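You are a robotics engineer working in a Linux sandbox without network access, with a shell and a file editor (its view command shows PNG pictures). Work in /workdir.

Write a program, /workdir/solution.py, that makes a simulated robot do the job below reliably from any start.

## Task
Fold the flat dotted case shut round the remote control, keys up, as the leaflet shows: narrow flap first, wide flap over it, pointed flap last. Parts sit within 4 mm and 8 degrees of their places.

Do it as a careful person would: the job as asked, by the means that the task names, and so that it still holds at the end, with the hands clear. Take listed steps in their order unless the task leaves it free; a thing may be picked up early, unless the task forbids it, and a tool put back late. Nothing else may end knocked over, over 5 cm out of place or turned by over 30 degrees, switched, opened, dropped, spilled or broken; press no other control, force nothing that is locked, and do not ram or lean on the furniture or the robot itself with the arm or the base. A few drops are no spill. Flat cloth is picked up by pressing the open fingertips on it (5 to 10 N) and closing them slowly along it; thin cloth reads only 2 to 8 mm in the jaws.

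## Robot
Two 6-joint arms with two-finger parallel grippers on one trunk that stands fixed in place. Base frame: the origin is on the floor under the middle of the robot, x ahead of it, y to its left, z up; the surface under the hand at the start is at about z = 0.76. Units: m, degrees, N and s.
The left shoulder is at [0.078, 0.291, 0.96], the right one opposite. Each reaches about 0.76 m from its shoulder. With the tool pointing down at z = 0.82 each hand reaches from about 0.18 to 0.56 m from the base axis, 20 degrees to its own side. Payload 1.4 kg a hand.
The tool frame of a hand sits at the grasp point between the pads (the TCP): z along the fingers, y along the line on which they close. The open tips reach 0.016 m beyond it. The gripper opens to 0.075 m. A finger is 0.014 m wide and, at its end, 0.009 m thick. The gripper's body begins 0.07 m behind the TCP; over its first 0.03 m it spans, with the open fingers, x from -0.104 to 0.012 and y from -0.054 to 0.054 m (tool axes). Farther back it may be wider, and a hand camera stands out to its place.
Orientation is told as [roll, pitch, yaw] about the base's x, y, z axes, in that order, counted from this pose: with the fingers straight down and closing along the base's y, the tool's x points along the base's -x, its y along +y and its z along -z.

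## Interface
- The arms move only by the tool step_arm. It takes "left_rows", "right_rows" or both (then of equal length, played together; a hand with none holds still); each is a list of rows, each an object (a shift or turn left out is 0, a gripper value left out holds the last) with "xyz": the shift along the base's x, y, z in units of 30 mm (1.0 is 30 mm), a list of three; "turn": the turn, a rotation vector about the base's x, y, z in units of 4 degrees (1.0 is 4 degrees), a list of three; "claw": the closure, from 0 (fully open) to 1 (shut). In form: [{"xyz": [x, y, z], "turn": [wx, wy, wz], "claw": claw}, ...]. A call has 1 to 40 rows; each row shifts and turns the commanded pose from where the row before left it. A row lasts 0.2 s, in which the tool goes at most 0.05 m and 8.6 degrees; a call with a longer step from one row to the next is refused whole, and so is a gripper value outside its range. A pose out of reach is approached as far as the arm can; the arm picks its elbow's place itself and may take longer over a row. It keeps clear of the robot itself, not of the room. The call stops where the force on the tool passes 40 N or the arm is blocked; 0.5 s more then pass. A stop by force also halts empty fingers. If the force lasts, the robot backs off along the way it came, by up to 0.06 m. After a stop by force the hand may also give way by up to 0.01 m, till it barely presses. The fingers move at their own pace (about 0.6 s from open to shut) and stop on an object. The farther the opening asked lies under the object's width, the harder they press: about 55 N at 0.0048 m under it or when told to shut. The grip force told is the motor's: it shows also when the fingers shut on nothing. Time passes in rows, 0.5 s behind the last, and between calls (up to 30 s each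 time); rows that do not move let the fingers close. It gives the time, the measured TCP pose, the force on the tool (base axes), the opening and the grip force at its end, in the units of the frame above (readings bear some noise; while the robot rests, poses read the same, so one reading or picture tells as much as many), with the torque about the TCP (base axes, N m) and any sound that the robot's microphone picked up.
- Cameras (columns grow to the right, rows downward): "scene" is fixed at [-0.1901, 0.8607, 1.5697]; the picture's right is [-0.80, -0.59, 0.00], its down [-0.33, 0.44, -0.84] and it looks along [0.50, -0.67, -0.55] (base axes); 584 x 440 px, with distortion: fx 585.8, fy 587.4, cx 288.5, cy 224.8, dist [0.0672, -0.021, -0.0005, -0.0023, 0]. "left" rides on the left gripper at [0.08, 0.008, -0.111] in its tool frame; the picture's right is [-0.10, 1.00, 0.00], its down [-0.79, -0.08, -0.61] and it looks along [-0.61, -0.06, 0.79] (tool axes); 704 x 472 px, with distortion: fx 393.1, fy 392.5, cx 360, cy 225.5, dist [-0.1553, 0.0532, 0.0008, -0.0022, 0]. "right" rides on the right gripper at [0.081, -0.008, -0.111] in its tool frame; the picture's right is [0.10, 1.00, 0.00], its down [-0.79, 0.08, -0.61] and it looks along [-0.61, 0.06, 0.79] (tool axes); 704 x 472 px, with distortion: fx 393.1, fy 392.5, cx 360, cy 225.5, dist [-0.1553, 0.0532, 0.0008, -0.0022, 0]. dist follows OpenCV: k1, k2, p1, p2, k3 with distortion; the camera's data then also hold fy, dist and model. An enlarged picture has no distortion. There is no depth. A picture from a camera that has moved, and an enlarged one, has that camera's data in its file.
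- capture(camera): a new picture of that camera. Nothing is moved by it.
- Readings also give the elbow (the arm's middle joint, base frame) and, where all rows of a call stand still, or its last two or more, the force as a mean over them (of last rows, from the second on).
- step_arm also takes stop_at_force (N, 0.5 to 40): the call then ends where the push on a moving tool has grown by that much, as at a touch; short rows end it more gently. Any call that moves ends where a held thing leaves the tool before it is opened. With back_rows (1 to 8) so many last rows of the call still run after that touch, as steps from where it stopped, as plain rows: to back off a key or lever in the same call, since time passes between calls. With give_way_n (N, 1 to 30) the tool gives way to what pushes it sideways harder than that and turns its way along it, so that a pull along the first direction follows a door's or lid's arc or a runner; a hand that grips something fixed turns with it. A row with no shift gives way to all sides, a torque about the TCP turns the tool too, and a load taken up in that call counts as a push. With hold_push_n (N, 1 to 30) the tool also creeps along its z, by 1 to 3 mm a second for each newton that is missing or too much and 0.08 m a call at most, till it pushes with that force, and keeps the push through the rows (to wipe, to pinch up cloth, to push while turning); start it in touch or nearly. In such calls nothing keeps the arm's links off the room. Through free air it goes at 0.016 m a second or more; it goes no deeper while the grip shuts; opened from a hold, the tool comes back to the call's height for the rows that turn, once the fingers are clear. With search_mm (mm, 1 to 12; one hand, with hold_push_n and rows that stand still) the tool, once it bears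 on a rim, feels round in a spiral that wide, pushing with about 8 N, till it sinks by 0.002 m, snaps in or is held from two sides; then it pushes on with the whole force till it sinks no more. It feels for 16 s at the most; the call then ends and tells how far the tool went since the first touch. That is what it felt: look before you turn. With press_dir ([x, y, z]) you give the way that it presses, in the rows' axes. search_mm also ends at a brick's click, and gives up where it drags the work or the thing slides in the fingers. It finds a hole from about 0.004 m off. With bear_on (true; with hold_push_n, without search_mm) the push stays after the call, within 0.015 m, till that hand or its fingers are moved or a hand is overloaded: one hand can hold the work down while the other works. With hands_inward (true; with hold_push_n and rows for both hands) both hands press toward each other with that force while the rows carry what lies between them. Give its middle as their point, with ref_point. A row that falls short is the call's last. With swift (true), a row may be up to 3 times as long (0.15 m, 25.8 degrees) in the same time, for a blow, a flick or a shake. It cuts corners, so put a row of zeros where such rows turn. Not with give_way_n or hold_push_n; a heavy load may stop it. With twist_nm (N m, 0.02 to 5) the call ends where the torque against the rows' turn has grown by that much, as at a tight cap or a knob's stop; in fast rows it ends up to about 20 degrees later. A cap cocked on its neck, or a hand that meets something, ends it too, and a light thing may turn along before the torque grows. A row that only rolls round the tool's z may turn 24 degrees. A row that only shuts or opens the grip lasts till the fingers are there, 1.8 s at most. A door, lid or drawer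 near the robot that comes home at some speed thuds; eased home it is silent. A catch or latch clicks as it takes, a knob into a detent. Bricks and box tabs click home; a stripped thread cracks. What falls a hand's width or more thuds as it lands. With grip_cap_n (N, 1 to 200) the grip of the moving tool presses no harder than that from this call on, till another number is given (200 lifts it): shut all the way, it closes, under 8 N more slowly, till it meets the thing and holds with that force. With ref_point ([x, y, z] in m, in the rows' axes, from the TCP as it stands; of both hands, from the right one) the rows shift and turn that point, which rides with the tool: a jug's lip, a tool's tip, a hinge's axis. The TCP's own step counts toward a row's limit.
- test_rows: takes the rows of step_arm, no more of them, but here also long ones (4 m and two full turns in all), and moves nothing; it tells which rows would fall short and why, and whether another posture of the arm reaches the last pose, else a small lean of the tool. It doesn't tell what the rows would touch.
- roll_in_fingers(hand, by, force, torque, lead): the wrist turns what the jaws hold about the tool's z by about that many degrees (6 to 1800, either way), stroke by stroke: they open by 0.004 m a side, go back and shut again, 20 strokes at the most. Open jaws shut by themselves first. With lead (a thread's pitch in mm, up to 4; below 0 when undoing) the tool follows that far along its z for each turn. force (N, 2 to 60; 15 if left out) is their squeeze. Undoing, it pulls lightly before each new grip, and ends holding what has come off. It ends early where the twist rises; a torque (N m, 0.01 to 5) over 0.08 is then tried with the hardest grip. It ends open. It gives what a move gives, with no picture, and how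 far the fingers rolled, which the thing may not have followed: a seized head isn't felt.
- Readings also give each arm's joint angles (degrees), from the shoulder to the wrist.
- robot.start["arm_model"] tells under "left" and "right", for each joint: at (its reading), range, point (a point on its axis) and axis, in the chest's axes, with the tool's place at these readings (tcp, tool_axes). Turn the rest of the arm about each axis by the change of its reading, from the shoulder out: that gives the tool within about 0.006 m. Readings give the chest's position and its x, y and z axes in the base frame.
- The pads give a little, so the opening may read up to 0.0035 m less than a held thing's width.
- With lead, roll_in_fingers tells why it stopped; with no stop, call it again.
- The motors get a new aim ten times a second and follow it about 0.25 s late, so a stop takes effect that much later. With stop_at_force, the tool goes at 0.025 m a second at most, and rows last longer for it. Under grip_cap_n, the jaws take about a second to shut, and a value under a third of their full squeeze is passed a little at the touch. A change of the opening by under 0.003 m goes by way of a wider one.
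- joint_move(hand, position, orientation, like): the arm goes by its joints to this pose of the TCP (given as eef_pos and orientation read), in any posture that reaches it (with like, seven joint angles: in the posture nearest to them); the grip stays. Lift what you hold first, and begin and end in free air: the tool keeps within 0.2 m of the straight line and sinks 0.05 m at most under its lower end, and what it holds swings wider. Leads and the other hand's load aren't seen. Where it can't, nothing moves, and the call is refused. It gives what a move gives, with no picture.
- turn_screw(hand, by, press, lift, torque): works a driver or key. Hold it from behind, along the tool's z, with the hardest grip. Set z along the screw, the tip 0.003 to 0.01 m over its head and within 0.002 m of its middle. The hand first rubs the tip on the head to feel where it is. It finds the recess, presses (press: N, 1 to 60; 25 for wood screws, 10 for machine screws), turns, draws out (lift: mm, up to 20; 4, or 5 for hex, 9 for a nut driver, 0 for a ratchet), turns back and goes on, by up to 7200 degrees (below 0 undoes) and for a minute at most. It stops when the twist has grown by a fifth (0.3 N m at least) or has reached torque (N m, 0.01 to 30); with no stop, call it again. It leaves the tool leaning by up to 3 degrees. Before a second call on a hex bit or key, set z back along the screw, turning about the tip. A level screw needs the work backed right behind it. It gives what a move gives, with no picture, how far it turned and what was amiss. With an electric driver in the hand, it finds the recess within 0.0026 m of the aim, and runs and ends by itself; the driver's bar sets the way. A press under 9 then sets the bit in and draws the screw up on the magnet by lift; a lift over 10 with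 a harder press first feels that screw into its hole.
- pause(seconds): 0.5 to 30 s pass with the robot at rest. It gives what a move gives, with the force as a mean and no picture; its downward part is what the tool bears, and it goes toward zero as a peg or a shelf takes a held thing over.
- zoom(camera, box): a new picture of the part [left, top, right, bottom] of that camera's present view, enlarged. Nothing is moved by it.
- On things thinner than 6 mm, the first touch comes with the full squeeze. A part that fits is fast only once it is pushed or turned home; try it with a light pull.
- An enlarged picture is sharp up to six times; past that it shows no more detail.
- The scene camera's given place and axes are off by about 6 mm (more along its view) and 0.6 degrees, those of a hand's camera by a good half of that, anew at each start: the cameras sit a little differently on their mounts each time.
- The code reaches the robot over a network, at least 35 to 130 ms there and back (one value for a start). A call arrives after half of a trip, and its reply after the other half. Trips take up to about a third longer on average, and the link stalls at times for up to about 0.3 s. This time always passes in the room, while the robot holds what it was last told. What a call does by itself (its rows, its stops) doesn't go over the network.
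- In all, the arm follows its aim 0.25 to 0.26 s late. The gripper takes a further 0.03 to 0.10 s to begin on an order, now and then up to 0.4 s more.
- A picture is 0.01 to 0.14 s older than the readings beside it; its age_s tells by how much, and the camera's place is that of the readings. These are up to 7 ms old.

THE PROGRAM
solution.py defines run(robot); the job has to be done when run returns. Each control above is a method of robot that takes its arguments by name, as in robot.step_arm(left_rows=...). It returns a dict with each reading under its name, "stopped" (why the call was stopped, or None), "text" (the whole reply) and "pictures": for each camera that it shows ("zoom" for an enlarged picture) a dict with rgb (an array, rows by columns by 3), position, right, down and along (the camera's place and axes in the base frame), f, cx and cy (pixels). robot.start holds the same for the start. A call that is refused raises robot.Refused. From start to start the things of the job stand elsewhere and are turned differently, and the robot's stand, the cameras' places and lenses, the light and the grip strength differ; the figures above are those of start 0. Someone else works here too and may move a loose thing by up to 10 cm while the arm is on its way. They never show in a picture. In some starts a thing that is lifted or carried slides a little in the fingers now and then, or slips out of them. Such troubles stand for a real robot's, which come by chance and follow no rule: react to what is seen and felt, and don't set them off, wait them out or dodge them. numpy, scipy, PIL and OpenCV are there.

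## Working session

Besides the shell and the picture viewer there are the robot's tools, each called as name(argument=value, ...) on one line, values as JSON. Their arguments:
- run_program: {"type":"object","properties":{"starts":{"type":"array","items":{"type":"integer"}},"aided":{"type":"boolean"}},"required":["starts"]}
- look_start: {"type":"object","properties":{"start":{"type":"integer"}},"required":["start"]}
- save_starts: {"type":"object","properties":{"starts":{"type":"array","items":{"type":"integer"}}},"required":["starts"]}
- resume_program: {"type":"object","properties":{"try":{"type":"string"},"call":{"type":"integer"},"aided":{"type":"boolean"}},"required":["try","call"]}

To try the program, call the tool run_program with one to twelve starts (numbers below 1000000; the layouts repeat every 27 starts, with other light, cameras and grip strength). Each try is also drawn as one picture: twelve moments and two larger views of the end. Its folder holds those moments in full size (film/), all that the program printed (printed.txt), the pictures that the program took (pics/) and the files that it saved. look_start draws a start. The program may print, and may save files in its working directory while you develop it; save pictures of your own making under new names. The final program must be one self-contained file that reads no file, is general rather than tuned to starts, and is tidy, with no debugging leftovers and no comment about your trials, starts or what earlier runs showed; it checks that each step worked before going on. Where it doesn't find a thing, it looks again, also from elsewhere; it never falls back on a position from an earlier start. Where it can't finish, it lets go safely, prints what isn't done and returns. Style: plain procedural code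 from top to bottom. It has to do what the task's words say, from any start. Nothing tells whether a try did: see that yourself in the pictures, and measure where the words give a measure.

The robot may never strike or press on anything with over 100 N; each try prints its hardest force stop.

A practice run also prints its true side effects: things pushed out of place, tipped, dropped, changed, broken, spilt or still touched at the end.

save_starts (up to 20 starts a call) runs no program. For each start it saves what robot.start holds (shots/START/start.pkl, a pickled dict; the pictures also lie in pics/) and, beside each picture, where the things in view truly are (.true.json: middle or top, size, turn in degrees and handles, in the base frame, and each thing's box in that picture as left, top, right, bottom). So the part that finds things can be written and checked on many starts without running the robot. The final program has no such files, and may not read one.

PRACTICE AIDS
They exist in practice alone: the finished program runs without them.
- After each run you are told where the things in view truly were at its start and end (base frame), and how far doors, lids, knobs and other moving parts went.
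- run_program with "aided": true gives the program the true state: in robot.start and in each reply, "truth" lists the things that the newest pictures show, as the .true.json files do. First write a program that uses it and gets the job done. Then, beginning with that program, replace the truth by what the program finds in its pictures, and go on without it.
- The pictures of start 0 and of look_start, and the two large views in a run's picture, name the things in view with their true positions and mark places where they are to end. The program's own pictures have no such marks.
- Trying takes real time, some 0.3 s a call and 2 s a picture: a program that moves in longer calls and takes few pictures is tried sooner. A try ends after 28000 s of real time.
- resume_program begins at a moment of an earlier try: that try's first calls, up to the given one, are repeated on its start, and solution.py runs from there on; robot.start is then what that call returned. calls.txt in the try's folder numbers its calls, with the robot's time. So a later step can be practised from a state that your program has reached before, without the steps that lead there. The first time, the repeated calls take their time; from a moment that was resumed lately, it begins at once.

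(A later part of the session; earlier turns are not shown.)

```bash
cd /workdir; dev/C 036_start14 '> squeeze' '> push short' | cut -c1-150; dev/C 036_start16 '> push wide flap 180' '> push short' | cut -c1-150
```

```text
/workdir/runs/036_start14
#140 t564 > squeeze
  #141 r 14 T 86 58 80 6 14 12 13 c 379,46,59 r -2,-0,4,0 F [ 1. -0. -1.] w 74.9
#143 case l True 0.69 n80 mis 0.01 f2 E 87 58 80 6 13 12 13 c 395,40,58 r -2.3,0.3,3.1,-0.2
   plan squeeze the sides: left ease 0.93 cost 0.00 q [ 44.  42.  86.  52.  90. -78.]
     ~ [ 1.1179  0.4849 -0.5547] 0.1
     ~ [ 0.1745 -0.92   -0.2313] 0.2
     ~ [-0.0443 -1.4989  2.4654] 0.6
     ~ [-0.129   0.4898  1.8499] 0.8
     miss(case axes) [ 5.387  -1.1286 -0.3738]
  #150 l 2 T 86 58 81 7 14 12 13 c 379,46,59 r -2,-0,4,0 F [-0.  0. -1.] w 66.1
  #151 l 2 T 87 59 84 8 14 12 13 c 379,46,59 r -2,-0,4,0 F [1. 0. 1.] w 62.0
  #152 l 2 T 92 58 89 7 14 12 13 c 379,46,59 r -2,-0,4,0 F [-1.  1. -0.] w 58.0
#156 case l True 0.93 n92 mis 0.03 f2 E 90 60 89 6 13 12 13 c 394,41,59 r -2.3,0.4,3.1,-0.2
#156 t615 > push narrow flap 179.6999653145785 0.012
#160 case l True 0.90 n54 mis 0.05 f5 E 89 59 89 7 13 12 13 c 394,41,58 r -2.3,0.3,3.1,-0.2
   plan fold the narrow flap: left ease 0.60 cost 0.00 q [ 43.  44.  78.  58.  90. -78.]
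     ~ [ 1.1429 -1.5646  4.4383] 0.4
     ~ [ 0.9306  1.1791 -2.1229] 0.4
     ~ [ 0.0586  1.0061 -2.007 ] 0.3
     ~ [ 0.0962  1.1696 -1.9302] 0.4
     ~ [ 0.1268  0.3796 -0.6397] 0.4
  #167 l 8 T 93 82 89 7 14 12 13 c 379,46,59 r -2,-0,4,0 F [1. 0. 1.] w 0.0
     miss(case axes) [ 2.0721  1.0298 -1.4782]
  #168 l 2 T 93 84 89 7 14 12 13 c 379,46,59 r -2,-0,4,0 F [-1. -1.  1.] w 0.0
     ~ [ 0.8239 -0.4584  0.282 ] 0.5
  #169 l 2 T 94 90 89 7 14 12 13 c 379,46,59 r -2,-0,4,0 F [1. 0. 1.] w 0.0
     ~ [ 0.8488  0.4816 -0.1255] 0.8
  #170 l 2 T 94 90 89 8 14 12 13 c 379,46,59 r -2,-0,4,0 F [-1.  0.  0.] w 0.0
     ~ [ 1.0439  0.3903 -0.1578] 0.7
     ~ [ 0.207   0.0936 -2.6883] 0.3
#174 case l True 0.75 n98 mis 0.04 f4 E 91 91 89 7 14 12 13 c 393,42,58 r -2.3,0.3,3.1,-0.2
#174 t677 > push wide flap 179.44396717379925 0.012
#176 case l True 1.00 n29 mis 0.02 f1 E 92 91 89 7 14 12 13 c 393,41,59 r -2.3,0.3,3.1,-0.2
   plan fold the wide flap: left ease 0.93 cost 0.00 q [ 45.  31.  96.  53.  90. -77.]
     ~ [ 0.9102  3.542  -0.3157] 0.3
     ~ [ 0.4968 -0.2905 -0.6391] 1.2
  #180 l 21 T 94 90 100 68 14 12 13 c 379,46,59 r -2,-0,4,0 F [ 0. -0. -0.] w 0.1
     miss(case axes) [ 3.5089  1.1449 -2.8344]
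  #181 l 2 T 94 90 100 69 14 12 13 c 379,46,59 r -2,-0,4,0 F [-0.  1.  0.] w 0.1
     ~ [ 1.5981 -0.1461  1.9193] 0.4
  #182 l 2 T 94 90 100 80 14 12 13 c 379,46,59 r -2,-0,4,0 F [ 0. -1.  0.] w 0.1
     ~ [ 0.4682 -2.2805  2.4059] 1.1
     ~ [ 0.6688 -1.4737  1.0165] 1.1
     ~ [ 1.1253  2.7296 -4.9654] 0.2
#187 case l True 0.83 n62 mis 0.04 f4 E 92 91 90 79 14 12 13 c 393,40,59 r -2.3,0.3,3.1,-0.2
#187 t712 > push wide flap 180 0.012
#189 case l True 1.00 n32 mis 0.03 f2 E 92 91 90 79 14 12 13 c 393,29,59 r -2.3,0.3,3.1,-0.2
   plan fold the wide flap: left ease 1.00 cost 0.01 q [ 45.  44.  79.  57.  90. -77.]
     ~ [ 0.4631  2.5937 -1.3283] 0.5
     ~ [-0.4421  1.5511 -1.001 ] 0.3
     ~ [-0.7072 -1.6276  1.5063] 0.7
     ~ [-0.7227 -1.1584  0.282 ] 0.6
     ~ [-0.4111 -0.5776  2.2165] 1.1
     ~ [ 0.1079  0.5624 -0.2235] 1.3
     ~ [-0.067   0.1016  0.1373] 1.1
     ~ [ 1.4586 -2.0232  1.1932] 1.1
     ~ [ 0.8033 -1.9592  1.3204] 1.2
     ~ [ 1.2168  5.4557 -6.1509] 0.8
#203 case l True 0.95 n72 mis 0.03 f7 E 93 91 101 79 14 12 13 c 393,41,59 r -2.3,0.4,3.1,-0.2
#203 t763 > squeeze
#205 case l True 0.83 n44 mis 0.02 f1 E 93 91 101 79 14 12 13 c 394,40,59 r -2.3,0.3,3.1,-0.2
   plan squeeze the sides: left ease 1.00 cost 0.00 q [ 44.  43.  84.  52.  90. -78.]
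     ~ [ 0.0874  1.6553 -3.0821] 0.8
     ~ [-0.2003 -0.523   0.4017] 0.6
     ~ [-0.2973 -2.9493  3.9496] 0.2
     ~ [0.6524 0.497  1.5749] 0.2
     miss(case axes) [-2.0394  0.5629 -2.7255]
  #213 l 2 T 95 89 99 81 14 12 13 c 379,46,59 r -2,-0,4,0 F [ 0. -0.  0.] w 61.8
  #214 l 2 T 96 87 92 88 14 11 13 c 380,46,59 r -3,1,4,0 F [0. 1. 1.] w 57.9
#218 case l True 0.91 n61 mis 0.03 f2 E 93 91 92 88 14 11 13 c 394,39,59 r -2.3,0.4,3.1,-0.2
#218 t808 > push short end 93 0.005
/workdir/runs/036_start16
  #2 l 11 T 13 14 13 14 14 14 14 c 377,55,-10 r 286,-81,1,-13 F [1. 1. 2.] w 75.1
#6 case l True 0.97 n230 mis 0.01 f2 E 13 14 13 14 14 14 14 c 380,47,350
#8 case l True 0.95 n181 mis 0.00 f2 E 13 14 13 13 14 13 14 c 378,48,350
#10 case l True 0.89 n154 mis 0.01 f2 E 13 13 13 14 14 13 14 c 378,49,350
#12 case l True 0.95 n193 mis 0.01 f2 E 13 13 13 13 14 15 13 c 379,49,350
#15 case r True 0.94 n211 mis 0.01 f2 E 13 14 13 13 14 14 13 c 383,52,350
#17 case r True 0.96 n190 mis 0.01 f2 E 13 14 13 13 14 14 13 c 384,54,350
#19 case r True 0.92 n186 mis 0.01 f2 E 13 14 13 13 14 14 13 c 387,58,350
#21 case r True 0.90 n185 mis 0.01 f1 E 13 14 13 13 14 14 13 c 386,58,350
#21 t137 > look_at_remote
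#23 case r True 0.95 n79 mis 0.02 f2 E 13 14 13 13 14 14 14 c 385,57,350
#23 remote r True 0.95 n21  f7 E 13 14 13 13 14 14 14 c 385,57,350 r 286.4,-79.2,0.4,-12.6
#23 t154 > rake
#25 case r None  mis 0.00 f1 E 13 14 13 13 14 14 14 c 385,57,350 r 286.4,-79.2,0.4,-12.6
#25 remote r True 0.95 n36  f1 E 13 14 13 13 14 14 14 c 385,58,350 r 286.4,-81.0,0.3,-13.1
   plan draw the remote nearer: right ease 1.00 cost 0.83 q [21. 53. 77. 20. 88. 86.]
     ~ [ 0.2451 -0.5229  0.3223] 0.4
  #28 r 26 T 13 14 13 14 14 14 14 c 377,55,-10 r 217,-113,-0,-3 F [1. 0. 1.] w 0.1
     miss(case axes) [6.9538 2.5876 6.2647]
  #29 r 6 T 13 14 13 14 14 14 14 c 377,55,-10 r 217,-113,1,-3 F [ 1. -1. -1.] w 0.1
#29 t179 > look_at_remote
#31 case r None  mis 0.00 f1 E 13 14 13 13 14 14 14 c 385,58,350 r 227.6,-118.9,0.4,-13.1
#31 remote r True 0.88 n49  f7 E 13 14 13 13 14 14 13 c 385,58,350 r 217.8,-113.4,0.4,-3.4
#31 t192 > choose_place
#31 t197 > drag [ 0.3655 -0.0404 53.8452]
#33 case r True 0.97 n63 mis 0.01 f2 E 13 14 13 13 14 14 14 c 385,58,350 r 218.3,-113.4,0.4,-3.3
   plan pull the case: right ease 0.74 cost 0.13 q [51. 57. 69. 59. 80. 60.]
  #35 r 2 T 10 14 9 14 14 14 14 c 377,55,-10 r 217,-113,1,-3 F [-1. -0.  1.] w 74.3
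     ~ [-1.5165 -1.1798 -2.823 ] 0.2
     ~ [-1.0485 -1.6437 -0.7684] 0.4
     ~ [-0.4777 -0.0575  0.5554] 0.2
  #38 r 3 T 10 14 8 14 14 14 14 c 377,55,-10 r 217,-113,1,-3 F [-0. -1.  3.] w 74.5
     miss(case axes) [-0.5217 -1.2291  0.68  ]
  #39 r 5 T 9 14 8 14 13 14 14 c 377,55,-11 r 219,-109,1,-2 F [-1.  0.  1.] w 56.5
  #40 r 33 T 9 14 -0 14 13 15 18 c 360,-38,53 r 82,-202,1,-66 F [ 0.  1. -0.] w 56.5
     miss(case axes) [ 0.093   1.2042 -1.4843]
  #41 r 2 T 9 14 -0 14 12 15 18 c 360,-38,53 r 82,-202,1,-66 F [ 0. -0. -0.] w 75.0
#44 case r True 0.90 n177 mis 0.01 f2 E 12 13 1 13 14 16 14 c 368,-37,413 r 82.0,-202.8,0.4,-66.8
#44 t246 > look_at_remote
#46 case r True 0.88 n49 mis 0.03 f2 E 11 14 1 13 14 16 15 c 367,-38,413 r 84.1,-202.4,0.3,-66.5
#46 remote r True 0.89 n49  f1 E 11 14 1 13 14 16 15 c 368,-38,413 r 81.6,-202.1,0.2,-66.5
#46 t258 > carry_remote
#48 case r None  mis 0.00 f1 E 11 14 1 13 14 16 15 c 368,-38,413 r 81.6,-202.1,0.2,-66.5
#48 remote r True 0.97 n38  f1 E 11 14 1 13 14 16 15 c 369,-37,413 r 81.7,-202.3,-0.0,-66.6
   plan pick up the remote: right ease 1.00 cost 0.41 q [ 24.  65.  50.  45. 104.  35.]
     ~ [0.3905 0.7754 0.5195] 0.5
  #52 r 28 T 9 14 -0 14 12 15 18 c 360,-38,53 r 3,-4,51,0 F [ 1.  0. -1.] w 45.5
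     miss(case axes) [ 2.0531 -1.9168  2.2532]
  #53 r 6 T 9 14 -0 14 12 15 18 c 360,-38,53 r 2,-2,23,0,t1 F [ 0. -1.  0.] w 45.5
  #55 r 6 T 9 14 -0 14 12 15 18 c 360,-38,53 r -1,0,8,0,t1 F [-1.  0. -1.] w 45.5
  #56 r 2 T 9 14 -0 14 12 15 18 c 360,-38,53 r 1,-2,7,0,t1 F [ 1.  1. -1.] w 45.5
     ~ [ 1.9754 -0.5993  1.2336] 1.0
  #57 r 2 T 9 14 -0 14 12 15 18 c 360,-38,53 r -1,-2,6,0 F [ 0.  0. -0.] w 45.5
     ~ [-0.2855 -0.5655 -0.1541] 0.6
  #58 r 2 T 9 14 0 14 12 15 18 c 360,-38,53 r -1,-2,4,0 F [0. 1. 0.] w 58.4
#59 t298 > look_at_remote
#61 case r True 0.90 n133 mis 0.01 f2 E 8 14 1 13 14 16 15 c 368,-37,414 r -0.0,-0.3,3.0,-0.5
#61 remote r True 0.94 n45  f1 E 8 13 1 12 14 16 15 c 367,-37,414 r -0.1,-1.8,2.7,-0.3
#61 t305 > push narrow flap 74 0.012
#63 case r True 0.95 n177 mis 0.01 f1 E 9 14 1 13 14 16 15 c 367,-37,414 r -1.0,-1.9,3.1,-0.3
   plan fold the narrow flap: right ease 1.00 cost 0.25 q [ 23.  48.  82.  42.  74. -28.]
     ~ [-0.6855 -0.362  -2.6696] 1.3
     ~ [-2.7765  0.8972 -1.9962] 2.1
     ~ [-0.6666 -0.2557 -0.2445] 1.7
  #68 r 15 T 8 48 -0 14 12 14 18 c 359,-37,53 r -1,-2,4,0 F [ 2.  0. -0.] w 0.0
     miss(case axes) [-6.2043 -2.2195 -7.9003]
  #69 r 2 T 8 62 -0 14 12 14 18 c 359,-37,53 r -1,-2,4,0 F [-1.  0.  0.] w 0.0
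     ~ [-7.0367  3.0389 -6.925 ] 2.9
  #70 r 2 T 9 68 -0 14 12 14 18 c 359,-37,53 r -1,-2,4,0 F [-1. -1. -1.] w 0.0
     ~ [-0.6202  1.0367 -0.904 ] 2.9
  #71 r 2 T 9 68 -0 13 12 14 18 c 359,-37,53 r -1,-2,4,0 F [-0. -0.  0.] w 0.0
     ~ [-0.1374  0.744  -0.1831] 2.8
     ~ [2.0008 1.5871 2.0081] 1.9
#75 case r True 0.84 n186 mis 0.02 f3 E 10 67 0 13 13 16 16 c 366,-35,413 r -0.7,-2.1,3.1,-0.2
#75 t345 > carry narrow flap 55
#77 case r True 0.76 n107 mis 0.02 f1 E 8 68 0 13 13 16 16 c 367,-35,413 r -0.9,-2.1,3.2,-0.1
   plan lead the narrow flap: right ease 1.00 cost 0.20 q [ 27.  42.  79.  54.  73. -24.]
     ~ [ 0.9167 -0.1087 -0.9055] 0.2
  #80 r 5 T 9 68 0 13 12 14 18 c 358,-37,53 r -0,-3,4,0 F [-0. -0. -0.] w 2.4
  #81 r 28 T 51 58 2 13 12 14 18 c 360,-38,53,t1 r -1,-2,5,0,t1 F [ 1. -0. -1.] w 2.4
     miss(case axes) [ 1.1172 -2.6833 -0.4211]
  #82 r 2 T 51 58 1 13 12 14 18 c 360,-38,53 r -1,-2,4,0 F [ 1.  1. -0.] w 14.0
#85 case r True 0.92 n179 mis 0.03 f3 E 49 60 1 13 13 15 16 c 368,-37,413 r -0.7,-2.2,3.2,-0.2
#85 t387 > push wide flap 72 0.012
#87 case r True 0.83 n149 mis 0.01 f2 E 49 60 1 12 13 15 16 c 367,-36,413 r -0.6,-2.1,3.1,-0.2
   plan fold the wide flap: right ease 1.00 cost 0.17 q [58. 48. 83. 48. 90.  5.]
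     ~ [-1.2784  4.9382 -0.1199] 0.8
     ~ [-1.2927  4.495  -0.2045] 0.9
     ~ [-1.2135  4.0691 -0.099 ] 1.0
     ~ [-1.1149  3.8064 -0.1882] 1.1
     ~ [-1.075   3.5827 -0.1882] 1.1
  #94 r 17 T 51 58 -0 46 12 14 18 c 365,-42,53 r -0,-3,4,0 F [ 0. -0.  0.] w 0.2
     miss(case axes) [ 2.1888  0.9897 -5.8626]
  #95 r 2 T 51 58 -0 60 12 13 18 c 365,-42,53 r -0,-3,4,0 F [-1. -1.  0.] w 0.2
     ~ [ 1.0371 -2.2346 -1.343 ] 1.1
  #96 r 2 T 51 58 -0 62 12 13 18 c 365,-42,53 r -0,-3,4,0 F [-1.  0.  0.] w 0.2
     ~ [-0.0084  1.2819 -2.4497] 1.6
  #97 r 2 T 51 58 -0 64 12 13 18 c 365,-42,53 r -0,-3,4,0 F [-1. -0.  1.] w 0.2
     ~ [-0.0354  0.2654 -1.7651] 1.7
     ~ [-1.1626 -5.6587 -0.7236] 2.2
#101 case r True 0.87 n177 mis 0.03 f3 E 50 59 0 64 13 14 16 c 373,-40,413 r -0.7,-1.8,3.1,-0.1
#101 t436 > carry wide flap 80.0
#103 case r True 0.81 n112 mis 0.03 f1 E 50 59 0 64 13 14 16 c 373,-40,413 r -0.7,-1.9,3.1,-0.1
   plan lead the wide flap: right ease 0.64 cost 0.00 q [ 62.  47.  75.  63. 116.  11.]
     ~ [-3.7672 -1.0689 -2.3922] 0.4
     ~ [-0.2842  0.4909  0.8624] 0.4
  #107 r 5 T 51 58 0 63 12 13 18 c 365,-42,53 r -0,-3,4,0 F [-1. -2.  0.] w 2.5
  #108 r 40 T 50 58 45 25 12 13 18 c 364,-40,53 r -0,-1,4,0 F [1. 2. 0.] w 2.5
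  #109 r 19 T 50 58 73 15 12 13 18 c 368,-41,52 r -1,-2,4,0 F [ 1.  1. -1.] w 2.5
     miss(case axes) [2.7105 0.9269 0.2951]
#113 case r True 0.85 n175 mis 0.07 f5 E 50 59 74 14 13 14 16 c 376,-39,412 r -0.6,-1.8,3.1,0.0
#113 t493 > push wide side 85 0.005
#117 case r True 0.76 n88 mis 0.04 f1 E 49 59 74 14 14 14 16 c 376,-39,412 r -0.4,-2.0,3.1,0.1
   plan fold the wide side: right ease 1.00 cost 0.00 q [ 59.  42.  95.  45. 105. -82.]
     ~ [-2.1262 -0.9146 -2.9947] 1.2
     ~ [-2.2007 -0.3925 -1.1395] 1.4
     ~ [ 1.3439 -0.1941  0.9818] 0.9
     ~ [ 1.2145  1.7892 -0.266 ] 1.0
  #123 r 2 T 50 58 77 15 12 13 18 c 368,-41,52 r -1,-2,4,0 F [-0. -1. -0.] w 0.3
     ~ [-1.4354  1.3202 -0.8407] 1.6
  #124 r 2 T 50 58 81 15 12 13 18 c 368,-41,52 r -1,-2,4,0 F [-1. -1.  0.] w 0.3
     ~ [0.2439 1.1427 0.2369] 1.6
  #125 r 2 T 50 58 88 15 12 13 18 c 368,-41,52 r -1,-2,4,0 F [0. 1. 0.] w 0.3
     ~ [ 1.0307  0.0163 -0.2637] 1.4
  #126 r 2 T 50 58 90 15 12 13 18 c 368,-41,52 r -1,-2,4,0 F [-0.  0.  0.] w 0.3
     ~ [ 0.9382 -0.6927 -0.3623] 1.4
     ~ [ 0.5012 -5.7819  0.5098] 1.5
#132 case r True 0.95 n177 mis 0.07 f3 E 49 59 89 17 13 14 16 c 376,-39,412 r -0.3,-1.9,3.1,0.1
#132 t552 > push narrow side 83 0.005
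#134 case r True 0.97 n146 mis 0.03 f2 E 49 59 89 17 13 13 16 c 376,-40,412 r -0.3,-1.8,3.0,0.1
   plan fold the narrow side: right ease 1.00 cost 0.25 q [ 25.  46.  87.  40.  70. -23.]
     ~ [-4.4573  2.2722 -4.8594] 2.0
     ~ [ 0.237   0.4238 -1.2574] 1.2
     ~ [ 0.1819 -1.608  -0.9128] 1.9
  #139 r 2 T 51 58 90 15 12 13 18 c 368,-41,52 r -1,-2,4,0 F [-1. -1.  0.] w 0.3
     ~ [ 0.997  -1.8206 -1.0468] 2.2
  #140 r 2 T 57 58 90 15 12 13 18 c 368,-41,52 r -1,-2,4,0 F [-2. -1.  0.] w 0.3
     ~ [ 0.2979 -1.7944 -0.5728] 2.9
  #141 r 2 T 69 58 90 15 12 13 18 c 368,-41,52 r -1,-2,4,0 F [ 0. -1.  1.] w 0.3
     ~ [ 0.7406  0.234  -0.297 ] 3.4
  #142 r 2 T 73 58 90 15 12 13 18 c 368,-41,52 r -1,-2,4,0 F [-2. -0.  1.] w 0.3
     ~ [-0.263  -0.9802 -0.0784] 3.8
  #143 r 2 T 76 58 90 15 12 13 18 c 368,-41,52 r -1,-2,4,0 F [-1. -0. -0.] w 0.3
     ~ [ 0.1877 -1.6732 -0.6199] 3.9
  #144 r 2 T 81 59 90 15 12 13 18 c 368,-41,52 r -1,-2,4,0 F [-1. -0.  0.] w 0.3
     ~ [-0.061   0.089   0.2075] 4.4
  #145 r 2 T 81 59 90 15 12 13 17 c 368,-41,52 r -1,-2,4,0 F [1. 0. 0.] w 0.3
     ~ [1.784  4.281  0.6779] 3.7
#148 case r True 0.94 n147 mis 0.06 f3 E 81 59 89 16 14 14 16 c 375,-38,412 r -0.3,-1.9,3.1,0.1
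#148 t590 > squeeze
#152 case r True 0.87 n89 mis 0.05 f2 E 81 59 89 16 13 14 16 c 376,-39,412 r -0.3,-1.9,3.1,0.1
   plan squeeze the sides: right ease 1.00 cost 0.15 q [ 40.  42.  86.  52.  90. -12.]
     ~ [-1.1155  0.4452 -1.8317] 0.5
     ~ [-2.5823 -0.1503 -1.5958] 0.7
     ~ [-0.8661 -0.1371 -0.4509] 0.4
     ~ [ 3.4991 -1.2939  3.9889] 0.5
     ~ [ 0.9924 -0.1019  1.7381] 0.7
     miss(case axes) [ 1.7769  2.8369 -2.4426]
  #160 r 2 T 82 59 90 15 12 13 17 c 368,-41,52 r -1,-2,4,0 F [-0. -1.  0.] w 65.8
  #161 r 2 T 87 58 90 15 12 13 17 c 368,-41,52 r -1,-2,4,0 F [ 1. -0.  0.] w 61.7
  #162 r 2 T 91 58 90 16 12 13 17 c 367,-41,52 r -1,-2,4,0 F [-1. -2.  1.] w 57.6
#168 case r True 0.95 n139 mis 0.03 f2 E 92 59 89 16 14 14 16 c 376,-38,412 r -0.3,-1.9,3.1,0.1
#168 t635 > push narrow flap 180 0.012
#170 case r True 0.88 n127 mis 0.02 f2 E 90 60 90 15 13 13 16 c 375,-38,412 r -0.4,-1.9,3.1,0.1
   plan fold the narrow flap: right ease 0.75 cost 0.00 q [32. 40. 85. 55. 90. 70.]
     ~ [-0.4137 -0.6226  1.4727] 0.4
  #173 r 6 T 92 79 90 16 12 13 17 c 367,-41,52 r -1,-2,4,0 F [-0.  1.  0.] w 0.0
     miss(case axes) [-0.0189 -0.7021 -1.0921]
  #174 r 2 T 92 85 90 16 12 13 17 c 367,-41,52 r -1,-2,4,0 F [0. 0. 0.] w 0.0
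     ~ [-0.0564  0.2185 -0.64  ] 0.4
  #175 r 2 T 92 89 90 16 12 12 17 c 367,-41,52 r -1,-2,4,0 F [ 0. -0.  0.] w 0.0
     ~ [-0.009   0.4158  0.3092] 0.6
     ~ [-0.4746  0.3428  0.2867] 0.5
     ~ [-2.1245  0.167  -3.1948] 0.4
#180 case r True 0.90 n133 mis 0.04 f3 E 90 87 90 15 13 13 16 c 376,-39,412 r -0.3,-1.9,3.1,0.1
#180 t679 > push wide flap 179.57699517703168 0.012
#184 case r True 1.00 n65 mis 0.02 f2 E 91 88 88 18 13 13 16 c 376,-38,412 r -0.3,-1.9,3.1,0.1
   plan fold the wide flap: right ease 1.00 cost 0.25 q [44. 29. 98. 39. 88. -7.]
     ~ [-0.6385  0.3124 -0.66  ] 0.8
  #187 r 20 T 92 89 95 71 12 12 17 c 367,-41,52 r -1,-2,4,0 F [0. 0. 1.] w 0.0
     miss(case axes) [ 1.7563  1.3218 -1.284 ]
  #188 r 2 T 92 89 95 85 12 12 17 c 367,-41,52 r -1,-2,4,0 F [ 0. -0.  0.] w 0.0
     ~ [0.0174 0.2786 0.4482] 0.4
  #189 r 2 T 92 89 95 85 12 12 17 c 368,-41,52 r -2,-1,4,0 F [-0.  2.  2.] w 0.0
     ~ [-0.1551 -0.1718  1.0569] 0.3
     ~ [-0.2162 -0.0918  0.9572] 0.3
     ~ [-3.7146  0.6407 -5.695 ] 0.9
#194 case r True 0.83 n74 mis 0.05 f4 E 91 89 88 78 13 12 16 c 375,-38,412 r -0.3,-1.9,3.0,0.1
#196 case r True 0.91 n82 mis 0.03 f4 E 91 89 88 84 13 12 16 c 375,-38,412 r -0.3,-1.9,3.0,0.1
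#196 t729 > push wide flap 178.47545397673198 0.012
#198 case r True 0.94 n31 mis 0.02 f2 E 91 89 89 84 13 12 16 c 377,-39,412 r -0.3,-1.9,3.0,0.1
   plan fold the wide flap: right ease 1.00 cost 0.00 q [ 40.  47.  74.  59.  90. -12.]
     ~ [-1.3927  0.1477 -1.1078] 0.4
     ~ [ 0.4716 -0.33    0.259 ] 0.3
     ~ [-0.942  -2.0542 -0.092 ] 0.3
     ~ [-0.8461 -2.4621  0.525 ] 0.3
  #204 r 2 T 92 89 95 86 12 12 17 c 368,-41,52 r -2,-1,4,0 F [0. 0. 2.] w 0.2
     ~ [-0.4414 -0.4581 -0.0591] 0.5
     ~ [-2.5336  2.7174 -4.8232] 0.7
#208 case r True 0.85 n80 mis 0.05 f4 E 91 89 89 77 13 12 16 c 375,-39,412 r -0.3,-1.9,3.0,0.1
#208 t762 > push wide flap 178.51379963984795 0.012
#210 case r True 0.88 n23 mis 0.03 f3 E 91 89 89 78 13 12 16 c 376,-40,412 r -0.3,-1.9,3.0,0.1
   plan fold the wide flap: right ease 1.00 cost 0.00 q [ 40.  46.  74.  59.  90. -12.]
     ~ [0.5023 0.1315 0.5631] 0.2
     ~ [-0.1828  1.4085  1.1479] 0.3
     ~ [-0.794  -1.4707 -0.4292] 0.6
     ~ [ 0.4927 -1.6307  0.826 ] 1.0
  #216 r 2 T 92 89 95 86 12 12 17 c 367,-41,52 r -1,-2,4,0 F [ 0. -1.  3.] w 0.1
     ~ [-0.5253 -2.2023  0.4481] 1.0
     ~ [-0.5502 -1.8584  0.4468] 1.0
  #218 r 2 T 93 89 93 87 12 12 17 c 367,-41,52 r -1,-2,4,0 F [-0. -1. -0.] w 0.1
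     ~ [-4.2308  2.5928 -5.7951] 0.6
#221 case r True 0.88 n83 mis 0.04 f3 E 92 89 89 82 13 12 17 c 375,-39,412 r -0.3,-1.9,3.0,0.1
#221 t806 > push wide flap 178.53415755961242 0.012
#223 case r True 0.91 n30 mis 0.05 f2 E 92 89 89 82 13 12 16 c 375,-39,412 r -0.3,-1.9,3.0,0.1
   plan fold the wide flap: right ease 1.00 cost 0.00 q [ 40.  47.  75.  59.  90. -12.]
     ~ [-0.3214  0.1501  0.6675] 0.5
     ~ [ 0.1014 -0.5065  0.9928] 0.3
     ~ [-0.6291 -1.3048 -0.3523] 0.4
     ~ [ 0.542  -3.0063  1.3371] 0.6
  #229 r 2 T 95 88 92 89 12 12 17 c 367,-41,52 r -0,-1,4,0 F [2. 1. 3.] w 0.0
     ~ [ 0.6961 -1.3562  0.6534] 0.7
     ~ [-4.847   2.245  -6.4197] 1.1
#233 case r True 0.88 n83 mis 0.04 f3 E 93 89 89 86 13 13 16 c 375,-38,412 r -0.3,-1.9,3.0,0.1
#233 t837 > squeeze
#235 case r True 0.89 n39 mis 0.02 f2 E 93 89 89 86 13 13 16 c 374,-38,412 r -0.3,-1.9,3.0,0.1
   plan squeeze the sides: right ease 1.00 cost 0.00 q [ 41.  48.  77.  56.  90. -11.]
     ~ [-3.9391  0.6996 -3.7048] 1.3
     ~ [-0.5035  0.1261 -0.78  ] 1.0
     ~ [ 2.9533 -0.2373  2.761 ] 0.2
     ~ [ 0.9269 -0.5068  0.1408] 0.3
     miss(case axes) [-1.5258 -0.9225 -3.1726]
  #243 r 2 T 95 88 91 89 12 12 17 c 367,-41,52 r -1,-1,4,0 F [1. 2. 4.] w 62.0
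  #244 r 2 T 95 88 91 89 12 12 17 c 365,-39,52 r -1,-1,4,0 F [-1.  1.  3.] w 58.0
#248 case r True 0.96 n106 mis 0.03 f2 E 93 89 89 92 13 13 16 c 373,-36,412 r -0.3,-1.9,3.0,0.1
#248 t874 > push short end 93 0.005
```

```bash
cd /workdir; dev/L 036_start19 | sed -n '/> push narrow side/,/> push narrow flap 1/p' | cut -c1-140 | sed 's/,762,/,/; s/,t0//g' | tail -32
```

```text
  #136 l 2 T 81 60 82 6 14 9 13 c 454,27,-147 r 1,0,4,-1 F [ 0.  1. -0.] w 0.0
     ~ [ 0.7094 -0.159   0.2116] 2.7
  #137 l 2 T 81 60 82 6 14 9 13 c 454,27,-147 r 1,0,4,-1 F [0. 0. 0.] w 0.0
     ~ [0.594  5.0881 1.9107] 2.1
  #138 l 14 T 81 60 82 6 14 9 13 c 454,27,-147 r 1,0,4,-1 F [-0.  0. -1.] w 0.0
  #139 l 4 T 81 60 82 6 14 9 13 c 454,27,-147 r 1,0,4,-1 F [ 1. -1. -0.] w 75.3
  #140 l 6 T 81 60 82 6 14 9 13 c 454,27,-147 r 1,0,4,-1 F [-1.  0. -1.] w 75.3
  #141 l 4 T 81 60 82 6 14 9 13 c 454,27,-147 r 1,0,4,-1 F [0. 0. 1.] w 75.3
#142 case l True 0.94 n145 mis 0.03 f3 E 80 61 81 6 14 9 14 c 450,25,212 r 1.0,0.1,3.0,-0.1 | T 81 60 82 6 14 9 13 c 454,27,-147 r 1,
#142 t580 > squeeze
  #143 l 4 T 81 60 82 6 14 9 13 c 454,27,-147 r 1,0,4,-1 F [ 1. -0.  1.] w 75.3
  #144 l 6 T 81 60 82 6 14 9 13 c 454,27,-147 r 1,0,4,-1 F [-2. -0.  0.] w 75.3
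  #145 l 4 T 81 60 82 6 14 9 13 c 454,27,-147 r 1,0,4,-1 F [-1.  1. -1.] w 75.3
#146 case l True 0.79 n140 mis 0.03 f2 E 80 61 82 6 13 9 14 c 450,26,212 r 1.0,0.0,3.0,-0.1 | T 81 60 82 6 14 9 13 c 454,27,-147 r 1,
   plan squeeze the sides: left ease 0.49 cost 0.30 q [36. 53. 66. 61. 90. 68.]
  #147 l 12 T 81 60 82 6 14 9 13 c 454,27,-147 r 1,0,4,-1 F [-0. -1. -0.] w 75.3
  #148 l 2 T 81 60 82 6 14 9 13 c 454,27,-147 r 1,0,4,-1 F [ 0.  0. -1.] w 75.3
     ~ [ 0.9848 -1.0108 -0.1637] 0.2
  #149 l 2 T 81 60 82 6 14 9 13 c 454,27,-147 r 1,0,4,-1 F [ 0. -0.  0.] w 75.3
     ~ [-0.7723  1.8796  3.2865] 0.8
  #150 l 6 T 81 60 82 6 14 9 13 c 454,27,-147 r 1,0,4,-1 F [-1.  2.  2.] w 75.3
     miss(case axes) [ 0.7602 -0.1961  0.164 ]
  #151 l 2 T 83 60 82 5 14 9 13 c 454,27,-148 r 1,-1,4,0 F [0. 0. 1.] w 65.9
  #152 l 2 T 92 60 86 2 14 9 13 c 454,27,-147 r 1,-1,4,-1 F [-1. -0.  3.] w 62.2
  #153 l 2 T 98 60 92 -3 14 9 13 c 455,26,-147 r 1,-1,4,-1 F [ 3. -1.  4.] w 57.7
  #154 l 2 T 98 60 92 -3 14 9 13 c 455,26,-147 r 1,0,4,-1 F [-0.  0.  2.] w 75.0
  #155 l 15 T 98 60 92 -3 14 9 13 c 455,26,-147 r 1,0,4,-1 F [ 0.  1. -1.] w 75.0
  #156 l 4 T 98 60 92 -3 14 9 13 c 455,26,-147 r 1,0,4,-1 F [0. 1. 0.] w 75.0
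  #157 l 6 T 98 60 92 -3 14 9 13 c 455,26,-147 r 1,0,4,-1 F [ 2. -2.  0.] w 75.0
  #158 l 4 T 98 60 92 -3 14 9 13 c 455,26,-147 r 1,0,4,-1 F [-1.  1.  0.] w 75.0
#159 case l True 0.81 n127 mis 0.03 f3 E 98 61 89 0 13 9 14 c 451,25,212 r 1.0,-0.0,3.0,-0.1 | T 98 60 92 -3 14 9 13 c 455,26,-147 r 
#159 t631 > push narrow flap 180 0.012
```

```bash
cd /workdir; dev/C 036_start18 '> push wide flap' '> push wide side' | grep -v '^ *~' | cut -c1-150; dev/C 036_start21 '> carry narrow' '> push wide side' | grep -v '^ *~' | cut -c1-150
```

```text
/workdir/runs/036_start18
#108 t499 > push wide flap 72 0.012
  #109 r 8 T 48 58 5 20 14 10 13 c 439,62,-146 r -1,-0,4,0 F [-2. -0. -0.] w 0.2
#110 case r True 0.84 n141 mis 0.04 f3 E 46 60 4 21 14 11 15 c 440,62,214 r -0.7,0.6,3.0,-0.0
   plan fold the wide flap: right ease 1.00 cost 0.25 q [27. 62. 55. 50. 78. -5.]
  #115 r 14 T 48 58 5 50 14 10 13 c 439,62,-146 r -1,-0,4,0 F [-0.  0. -1.] w 0.2
     miss(case axes) [  3.9002   1.6517 -12.6372]
  #116 r 2 T 48 58 5 60 14 10 13 c 439,62,-146 r -1,-0,4,0 F [-1. -1. -0.] w 0.2
  #117 r 2 T 48 58 5 67 14 10 13 c 439,62,-146 r -1,-0,4,0 F [ 1.  0. -0.] w 0.2
  #118 r 2 T 48 58 5 68 14 10 13 c 439,62,-146 r -1,-0,4,0 F [-2. -1. -0.] w 0.2
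#122 case r True 0.83 n191 mis 0.05 f3 E 47 60 5 67 14 11 15 c 439,63,214 r -0.9,0.7,3.0,0.1
#122 t540 > carry wide flap 80.0
#124 case r True 0.87 n124 mis 0.07 f4 E 47 60 4 69 14 11 15 c 439,62,214 r -0.9,0.6,3.1,0.2
   plan lead the wide flap: right ease 1.00 cost 0.40 q [29. 46. 72. 38. 72.  2.]
  #130 r 5 T 48 58 5 68 14 10 13 c 439,63,-146 r -1,1,4,0 F [-1.  0.  0.] w 2.8
  #131 r 40 T 48 58 15 64 14 9 13 c 432,66,763,-146,t2 r -1,1,5,0,t2 F [ 1.  0. -2.] w 2.8
  #132 r 21 T 48 59 32 58 14 9 13 c 427,75,-147 r -1,1,4,0 F [ 0. -0.  1.] w 2.8
     miss(case axes) [  4.567    1.5129 -12.0785]
#136 case r False  mis 0.41 f8 E 47 60 80 8 14 11 15 c 439,62,214 r -0.9,0.6,3.1,0.2
#138 case r True 0.57 n128 mis 0.09 f8 E 47 59 60 8 14 9 13 c 426,73,213 r -1.1,0.4,3.0,0.2
#138 t647 > carry wide flap 80.0
#142 case r True 0.66 n84 mis 0.14 f5 E 48 58 56 5 14 9 13 c 427,72,213 r -1.1,0.4,3.0,0.2
   plan lead the wide flap: right ease 1.00 cost 0.42 q [26. 45. 75. 37. 61.  6.]
  #143 r 15 T 48 59 26 66 14 9 13 c 427,75,-147 r -1,1,4,0 F [ 0. -0.  1.] w 18.1
  #144 r 2 T 48 59 13 89 14 9 13 c 427,75,-147 r -1,1,4,0 F [ 1. -0.  0.] w 18.1
  #147 r 12 T 48 59 19 96 14 9 13 c 427,75,-147 r -1,1,4,0 F [-1. -2. -0.] w 0.0
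     miss(case axes) [ 0.697  -0.6909 -2.0272]
#151 case r True 0.66 n132 mis 0.14 f7 E 48 59 21 75 14 9 13 c 426,74,213 r -1.1,0.5,3.0,0.2
#153 case r True 0.59 n149 mis 0.13 f8 E 48 59 18 68 15 8 13 c 426,74,213 r -1.2,0.5,3.0,0.2
#153 t741 > carry wide flap 80.0
#155 case r True 0.81 n88 mis 0.18 f5 E 48 58 16 99 14 8 13 c 427,72,213 r -1.2,0.5,3.0,0.3
#157 case r True 0.69 n74 mis 0.11 f6 E 48 58 16 99 14 8 13 c 427,73,213 r -1.2,0.5,3.0,0.2
   plan lead the wide flap: right ease 1.00 cost 0.40 q [ 52.  54.  59.  50. 120.  10.]
  #160 r 5 T 48 59 17 98 14 9 13 c 426,76,-147 r -1,2,4,0 F [-2. -0.  1.] w 2.6
  #161 r 40 T 48 59 57 48 14 8 13 c 427,78,-147 r -0,1,4,0 F [ 2.  2. -1.] w 2.6
  #162 r 27 T 48 59 76 13 14 8 13 c 426,79,-146 r -0,1,4,0 F [ 0.  0. -0.] w 2.6
     miss(case axes) [-2.7353 -0.6656 -0.3636]
  #163 r 2 T 48 59 76 13 14 8 12 c 426,79,-146 r -0,1,4,0 F [ 1.  1. -0.] w 13.5
#166 case r True 0.89 n149 mis 0.06 f5 E 47 60 75 13 14 8 14 c 425,78,213 r -1.1,1.1,3.0,0.4
#166 t850 > push wide side 85 0.005
/workdir/runs/036_start21
#92 t402 > carry narrow flap 55
  #93 l 26 T 0 74 -0 11 14 9 14 c 471,15,-130 r -1,-1,4,1 F [ 1. -0.  0.] w 75.1
#95 case r True 0.97 n124 mis 0.02 f1 E 1 73 -1 11 13 10 12 c 465,8,229 r 0.0,-0.2,3.2,0.5
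   plan lead the narrow flap: right ease 1.00 cost 0.40 q [ 51.  42.  83.  31. 105.  -5.]
  #99 r 5 T -0 75 0 11 14 9 14 c 471,15,-130 r -1,-1,4,1 F [0. 1. 2.] w 2.7
  #100 r 32 T 31 79 -0 10 14 9 14 c 472,12,766,-128,t3 r 0,0,8,1,t3 F [-1. -1.  0.] w 2.7
     miss(case axes) [ 1.8238 -0.7345 -4.5307]
  #101 r 2 T 30 80 -0 9 14 6 12 c 472,11,-128 r -1,-1,4,1 F [-0. -1.  1.] w 13.8
#104 case r True 0.94 n183 mis 0.04 f3 E 28 83 -1 10 13 10 12 c 467,6,231 r 0.1,-0.5,3.2,0.4
#104 t451 > carry narrow flap 55
#106 case r True 0.80 n110 mis 0.01 f1 E 28 83 -1 10 13 10 12 c 468,5,231 r 0.1,-0.5,3.2,0.4
   plan lead the narrow flap: right ease 1.00 cost 0.40 q [ 31.  49.  68.  45.  64. -11.]
  #113 r 5 T 29 81 0 8 14 6 12 c 473,11,-128 r -0,-1,4,0 F [-1. -1. -0.] w 2.5
  #114 r 27 T 48 62 0 8 14 6 12 c 475,12,-128 r 1,-1,4,1 F [-2. -1.  0.] w 2.5
     miss(case axes) [ 2.2049 -0.2736 -5.7203]
  #115 r 2 T 48 62 -0 8 14 6 12 c 475,12,-128 r 1,-1,4,0 F [-0.  0.  0.] w 13.8
#118 case r True 0.89 n153 mis 0.03 f3 E 47 63 -1 8 13 9 12 c 469,5,231 r -0.2,-1.2,3.2,0.4
#118 t497 > push wide flap 72 0.012
#120 case r True 0.90 n127 mis 0.01 f2 E 48 62 -0 7 13 9 12 c 469,-1,231 r -0.4,-0.8,3.0,0.4
#122 case r True 0.88 n151 mis 0.01 f3 E 47 63 -0 -0 13 9 12 c 474,4,231 r -0.4,-0.9,3.0,0.4
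#124 case r True 0.86 n112 mis 0.01 f2 E 47 63 -0 7 13 9 13 c 468,-1,231 r -0.5,-0.9,3.0,0.4
#126 case r True 0.87 n138 mis 0.01 f6 E 47 63 -0 7 13 9 13 c 477,7,231 r -0.4,-0.9,3.0,0.4
#128 case r True 0.83 n97 mis 0.01 f6 E 47 62 -1 7 13 9 13 c 468,-0,230 r -0.4,-0.9,3.0,0.4
PRINT Setback: the plan to fold the wide flap keeps changing
#130 case r True 0.86 n205 mis 0.02 f1 E 48 62 0 6 14 5 13 c 469,6,231 r -0.4,-1.1,3.0,0.4
#130 t582 > push wide flap 72 0.012
#132 case r True 0.85 n119 mis 0.01 f3 E 48 62 -0 6 13 5 13 c 470,5,230 r -0.4,-1.0,3.0,0.3
   plan fold the wide flap: right ease 0.77 cost 0.84 q [ 24.  53.  78.  18.  85. -28.]
  #136 r 16 T 48 62 -0 33 14 5 12 c 470,15,-128 r -0,-1,4,1 F [ 0.  1. -0.] w 0.0
     miss(case axes) [-0.1359  4.8835 -1.3741]
  #137 r 2 T 48 62 -0 34 14 4 12 c 460,23,-130 r 1,-1,4,0 F [-0. -0.  1.] w 0.0
  #138 r 2 T 48 62 0 44 14 4 12 c 459,23,-130 r -1,-1,4,1 F [-0. -1.  1.] w 0.0
  #139 r 2 T 48 62 -0 44 14 4 12 c 459,23,-130 r -1,-1,4,1 F [-1. -2. -0.] w 0.0
  #140 r 2 T 48 62 -0 44 14 4 12 c 459,23,-129 r -1,-1,4,0 F [-1. -1. -0.] w 0.0
#143 case r True 0.82 n174 mis 0.02 f7 E 48 61 -0 44 14 4 13 c 454,19,229 r -0.4,-1.2,3.0,0.4
#143 t647 > push wide flap 72 0.012
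#145 case r True 0.75 n110 mis 0.02 f2 E 48 61 -1 44 14 4 13 c 455,18,228 r -0.4,-1.2,3.0,0.4
   plan fold the wide flap: right ease 1.00 cost 0.50 q [ 21.  54.  70.  32.  69. -20.]
  #149 r 9 T 48 62 0 60 14 4 12 c 459,23,-129 r -1,-1,4,0 F [ 2.  1. -0.] w 0.1
     miss(case axes) [-1.4312  1.5837  0.6714]
  #150 r 2 T 48 62 0 68 14 4 12 c 459,23,-129 r -1,-1,4,0 F [-1.  1. -0.] w 0.1
  #151 r 2 T 48 62 0 73 14 4 12 c 459,23,-129 r -1,-1,4,0 F [-2. -0. -0.] w 0.1
#156 case r True 0.85 n176 mis 0.03 f2 E 48 61 0 72 14 4 13 c 454,18,228 r -0.4,-0.6,3.0,0.3
#156 t692 > carry wide flap 80.0
#158 case r True 0.83 n121 mis 0.03 f1 E 47 62 -1 74 14 4 13 c 455,18,228 r -0.3,-0.7,3.0,0.4
   plan lead the wide flap: right ease 1.00 cost 0.40 q [ 23.  57.  53.  54.  65. -17.]
  #165 r 5 T 48 62 -0 73 14 4 12 c 459,23,-129 r -1,-1,4,0 F [-0. -0.  1.] w 2.8
  #166 r 40 T 48 62 34 52 14 4 12 c 456,24,-130,t1 r -0,-1,5,0,t1 F [ 2.  1. -1.] w 2.8
  #167 r 22 T 48 62 43 45 14 4 12 c 448,31,-130 r -0,-1,4,0 F [ 2.  0. -0.] w 2.8
     miss(case axes) [ 0.1596 -1.106  -4.4028]
  #168 r 2 T 48 62 43 45 14 3 12 c 448,31,-130 r -0,-1,4,0 F [ 1.  1. -0.] w 13.7
#171 case r False  mis 0.32 f8 E 47 62 78 10 14 4 13 c 455,18,228 r -0.3,-0.7,3.0,0.4
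#173 case r True 0.91 n169 mis 0.04 f8 E 49 61 40 48 14 1 14 c 442,26,228 r -0.5,-1.6,3.0,0.2
#173 t780 > carry wide flap 80.0
#175 case r True 0.71 n95 mis 0.04 f3 E 48 62 41 47 14 2 13 c 443,26,228 r -0.5,-1.9,3.0,0.3
   plan lead the wide flap: right ease 1.00 cost 0.40 q [ 33.  43.  71.  43.  83. -13.]
  #179 r 5 T 48 62 43 46 14 3 12 c 447,32,-129 r 1,-1,4,0 F [ 1. -0.  2.] w 2.8
  #180 r 37 T 48 62 73 16 14 3 12 c 448,31,-130 r -0,-1,4,0 F [ 2.  2. -0.] w 2.8
     miss(case axes) [-0.5798  1.1526 -0.6931]
  #181 r 2 T 48 62 74 16 14 3 12 c 448,31,-130 r -0,-1,4,0 F [ 0.  0. -1.] w 14.0
#186 case r True 0.88 n141 mis 0.06 f4 E 46 63 75 13 14 1 14 c 444,25,227 r -0.6,-1.1,3.0,0.4
#186 t850 > push wide side 85 0.005
```

```bash
cd /workdir; ls runs/036_start18 | head -80 | tr '\n' ' '; sed -n '113,116p;129,133p' runs/036_start18/calls.txt | cut -c1-300; grep -h 'miss(case' runs/036*/log.txt | wc -l; for s in 11 14 16 18 19 21; do grep -E 'miss\(case|plan ' runs/036_start$s/log.txt | awk '/plan/{w=$0; next}{print $0, w}' | sed 's/miss(case axes)//; s/plan //; s/ease.*q//' | tr -s ' ' ; done | python3 -c "
import sys,re,numpy as np
for l in sys.stdin:
    v=np.array(re.findall(r'-?\d+\.?\d*',l.split(']')[0]),float)
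    if np.linalg.norm(v)>4: print(v.round(1),l.split(']',1)[1].strip())
"
```

```text
calls.txt film film.png log.txt p001.pkl p004.pkl p006.pkl p008.pkl p010.pkl p012.pkl p015.pkl p017.pkl p019.pkl p021.pkl p023.pkl p025.pkl p027.pkl p039.pkl p041.pkl p043.pkl p050.pkl p060.pkl p063.pkl p069.pkl p077.pkl p079.pkl p093.pkl p096.pkl p108.pkl p110.pkl p122.pkl p124.pkl p136.pkl p138.pkl p142.pkl p151.pkl p153.pkl p155.pkl p157.pkl p166.pkl p170.pkl p182.pkl p185.pkl p198.pkl p202.pkl p218.pkl p222.pkl p236.pkl p238.pkl p250.pkl p252.pkl p265.pkl p267.pkl p288.pkl p290.pkl p308.pkl p310.pkl p327.pkl p329.pkl p339.pkl p343.pkl p351.pkl p355.pkl p369.pkl p371.pkl p373.pkl p384.pkl p386.pkl p389.pkl pics printed.txt solution.py state.pkl 113 301.5 s step_arm
114 302.4 s step_arm
115 305.8 s step_arm
116 306.8 s step_arm
129 335.4 s step_arm
130 337.8 s step_arm
131 346.4 s step_arm
132 351.2 s step_arm
133 352.4 s step_arm
97
[-2.8 -0.5  3.4] pull the case: left [ 41. 56. 68. 55. 90. -15.]
[-3.8 -2.2  2.2] pull the case: left [ 41. 56. 68. 55. 90. -15.]
[-2.6 -0.6 -4.4] pick up the remote: right [ 16. 49. 81. 45. 101. 62.]
[0.2 1.8 4.1] fold the wide flap: left [ 33. 20. 134. 36. 89. 98.]
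[-5.4 -4.6  5.4] squeeze the sides: left [ 44. 34. 101. 46. 90. -70.]
[ 3.6 -0.4  2.6] fold the wide flap: left [ 46. 23. 108. 49. 90. -68.]
[ 5.  -4.5  4.2] fold the pointed flap: left [ -2. 25. 125. 2. 78. -22.]
[ 4.3 -0.7  1.2] lead the pointed flap: left [ 0. 20. 111. 31. 67. -16.]
[-2.7 -3.5 -1.1] pick up the remote: right [ 10. 67. 51. 32. 70. -30.]
[-1.1  4.5 -8.1] fold the narrow flap: right [24. 63. 58. 52. 74. 58.]
[-0.7 -1.   4.5] fold the wide flap: left [ 32. 16. 139. 14. 90. 90.]
[ 5.4 -1.1 -0.4] squeeze the sides: left [ 44. 42. 86. 52. 90. -78.]
[ 3.5  1.1 -2.8] fold the wide flap: left [ 45. 31. 96. 53. 90. -77.]
[7.  2.6 6.3] draw the remote nearer: right [21. 53. 77. 20. 88. 86.]
[-6.2 -2.2 -7.9] fold the narrow flap: right [ 23. 48. 82. 42. 74. -28.]
[ 2.2  1.  -5.9] fold the wide flap: right [58. 48. 83. 48. 90. 5.]
[ 1.8  2.8 -2.4] squeeze the sides: right [ 40. 42. 86. 52. 90. -12.]
[-0.6  2.2  5.1] pull the case: right [ 28. 61. 59. 57. 66. -81.]
[ 9.5 -1.  -9.7] pick up the remote: right [ 23. 57. 66. 35. 100. 24.]
[ 1.8 -2.9 -4.9] pick up the remote: left [27. 54. 72. 55. 90. 60.]
[ 0.9 -2.3  3.7] lead the narrow flap: right [ 58. 67. 37. 61. 116. 17.]
[  3.9   1.7 -12.6] fold the wide flap: right [27. 62. 55. 50. 78. -5.]
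[  4.6   1.5 -12.1] lead the wide flap: right [29. 46. 72. 38. 72. 2.]
[1.  1.8 4.1] fold the wide flap: left [27. 44. 75. 53. 85. 59.]
[-1.3  2.7  3.1] squeeze the sides: left [26. 48. 77. 56. 90. 58.]
[-4.7 -2.3  0.5] pull the case: right [43. 50. 80. 50. 90. 25.]
[ 1.5  1.9 -5.8] pick up the remote: right [41. 61. 58. 50. 92. 11.]
[-0.6  3.3  2.8] fold the wide flap: right [34. 51. 61. 53. 91. 3.]
[-0.8  3.2  4.2] fold the pointed flap: right [ 48. 40. 80. 59. 90. -75.]
[-2.2  6.4  0.1] pull the case: right [ 31. 55. 71. 54. 90. -16.]
[ 4.7  0.9 -4. ] pick up the remote: right [ 13. 28. 117. 34. 102. 88.]
[-3.4  1.   3.1] pick up the remote: right [ 38. 60. 58. 50. 87. -12.]
[ 0.5 -6.6 -1.2] fold the narrow flap: left [ 41. 31. 116. 23. 90. -90.]
[ 1.8 -0.7 -4.5] lead the narrow flap: right [ 51. 42. 83. 31. 105. -5.]
[ 2.2 -0.3 -5.7] lead the narrow flap: right [ 31. 49. 68. 45. 64. -11.]
[-0.1  4.9 -1.4] fold the wide flap: right [ 24. 53. 78. 18. 85. -28.]
[ 0.2 -1.1 -4.4] lead the wide flap: right [ 23. 57. 53. 54. 65. -17.]
[-0.6  3.7  2.1] lead the pointed flap: left [ 62. 43. 76. 43. 113. 14.]
[-2.5 -3.3  0.6] fold the pointed flap: right [ 44. 35. 88. 56. 90. -97.]
```

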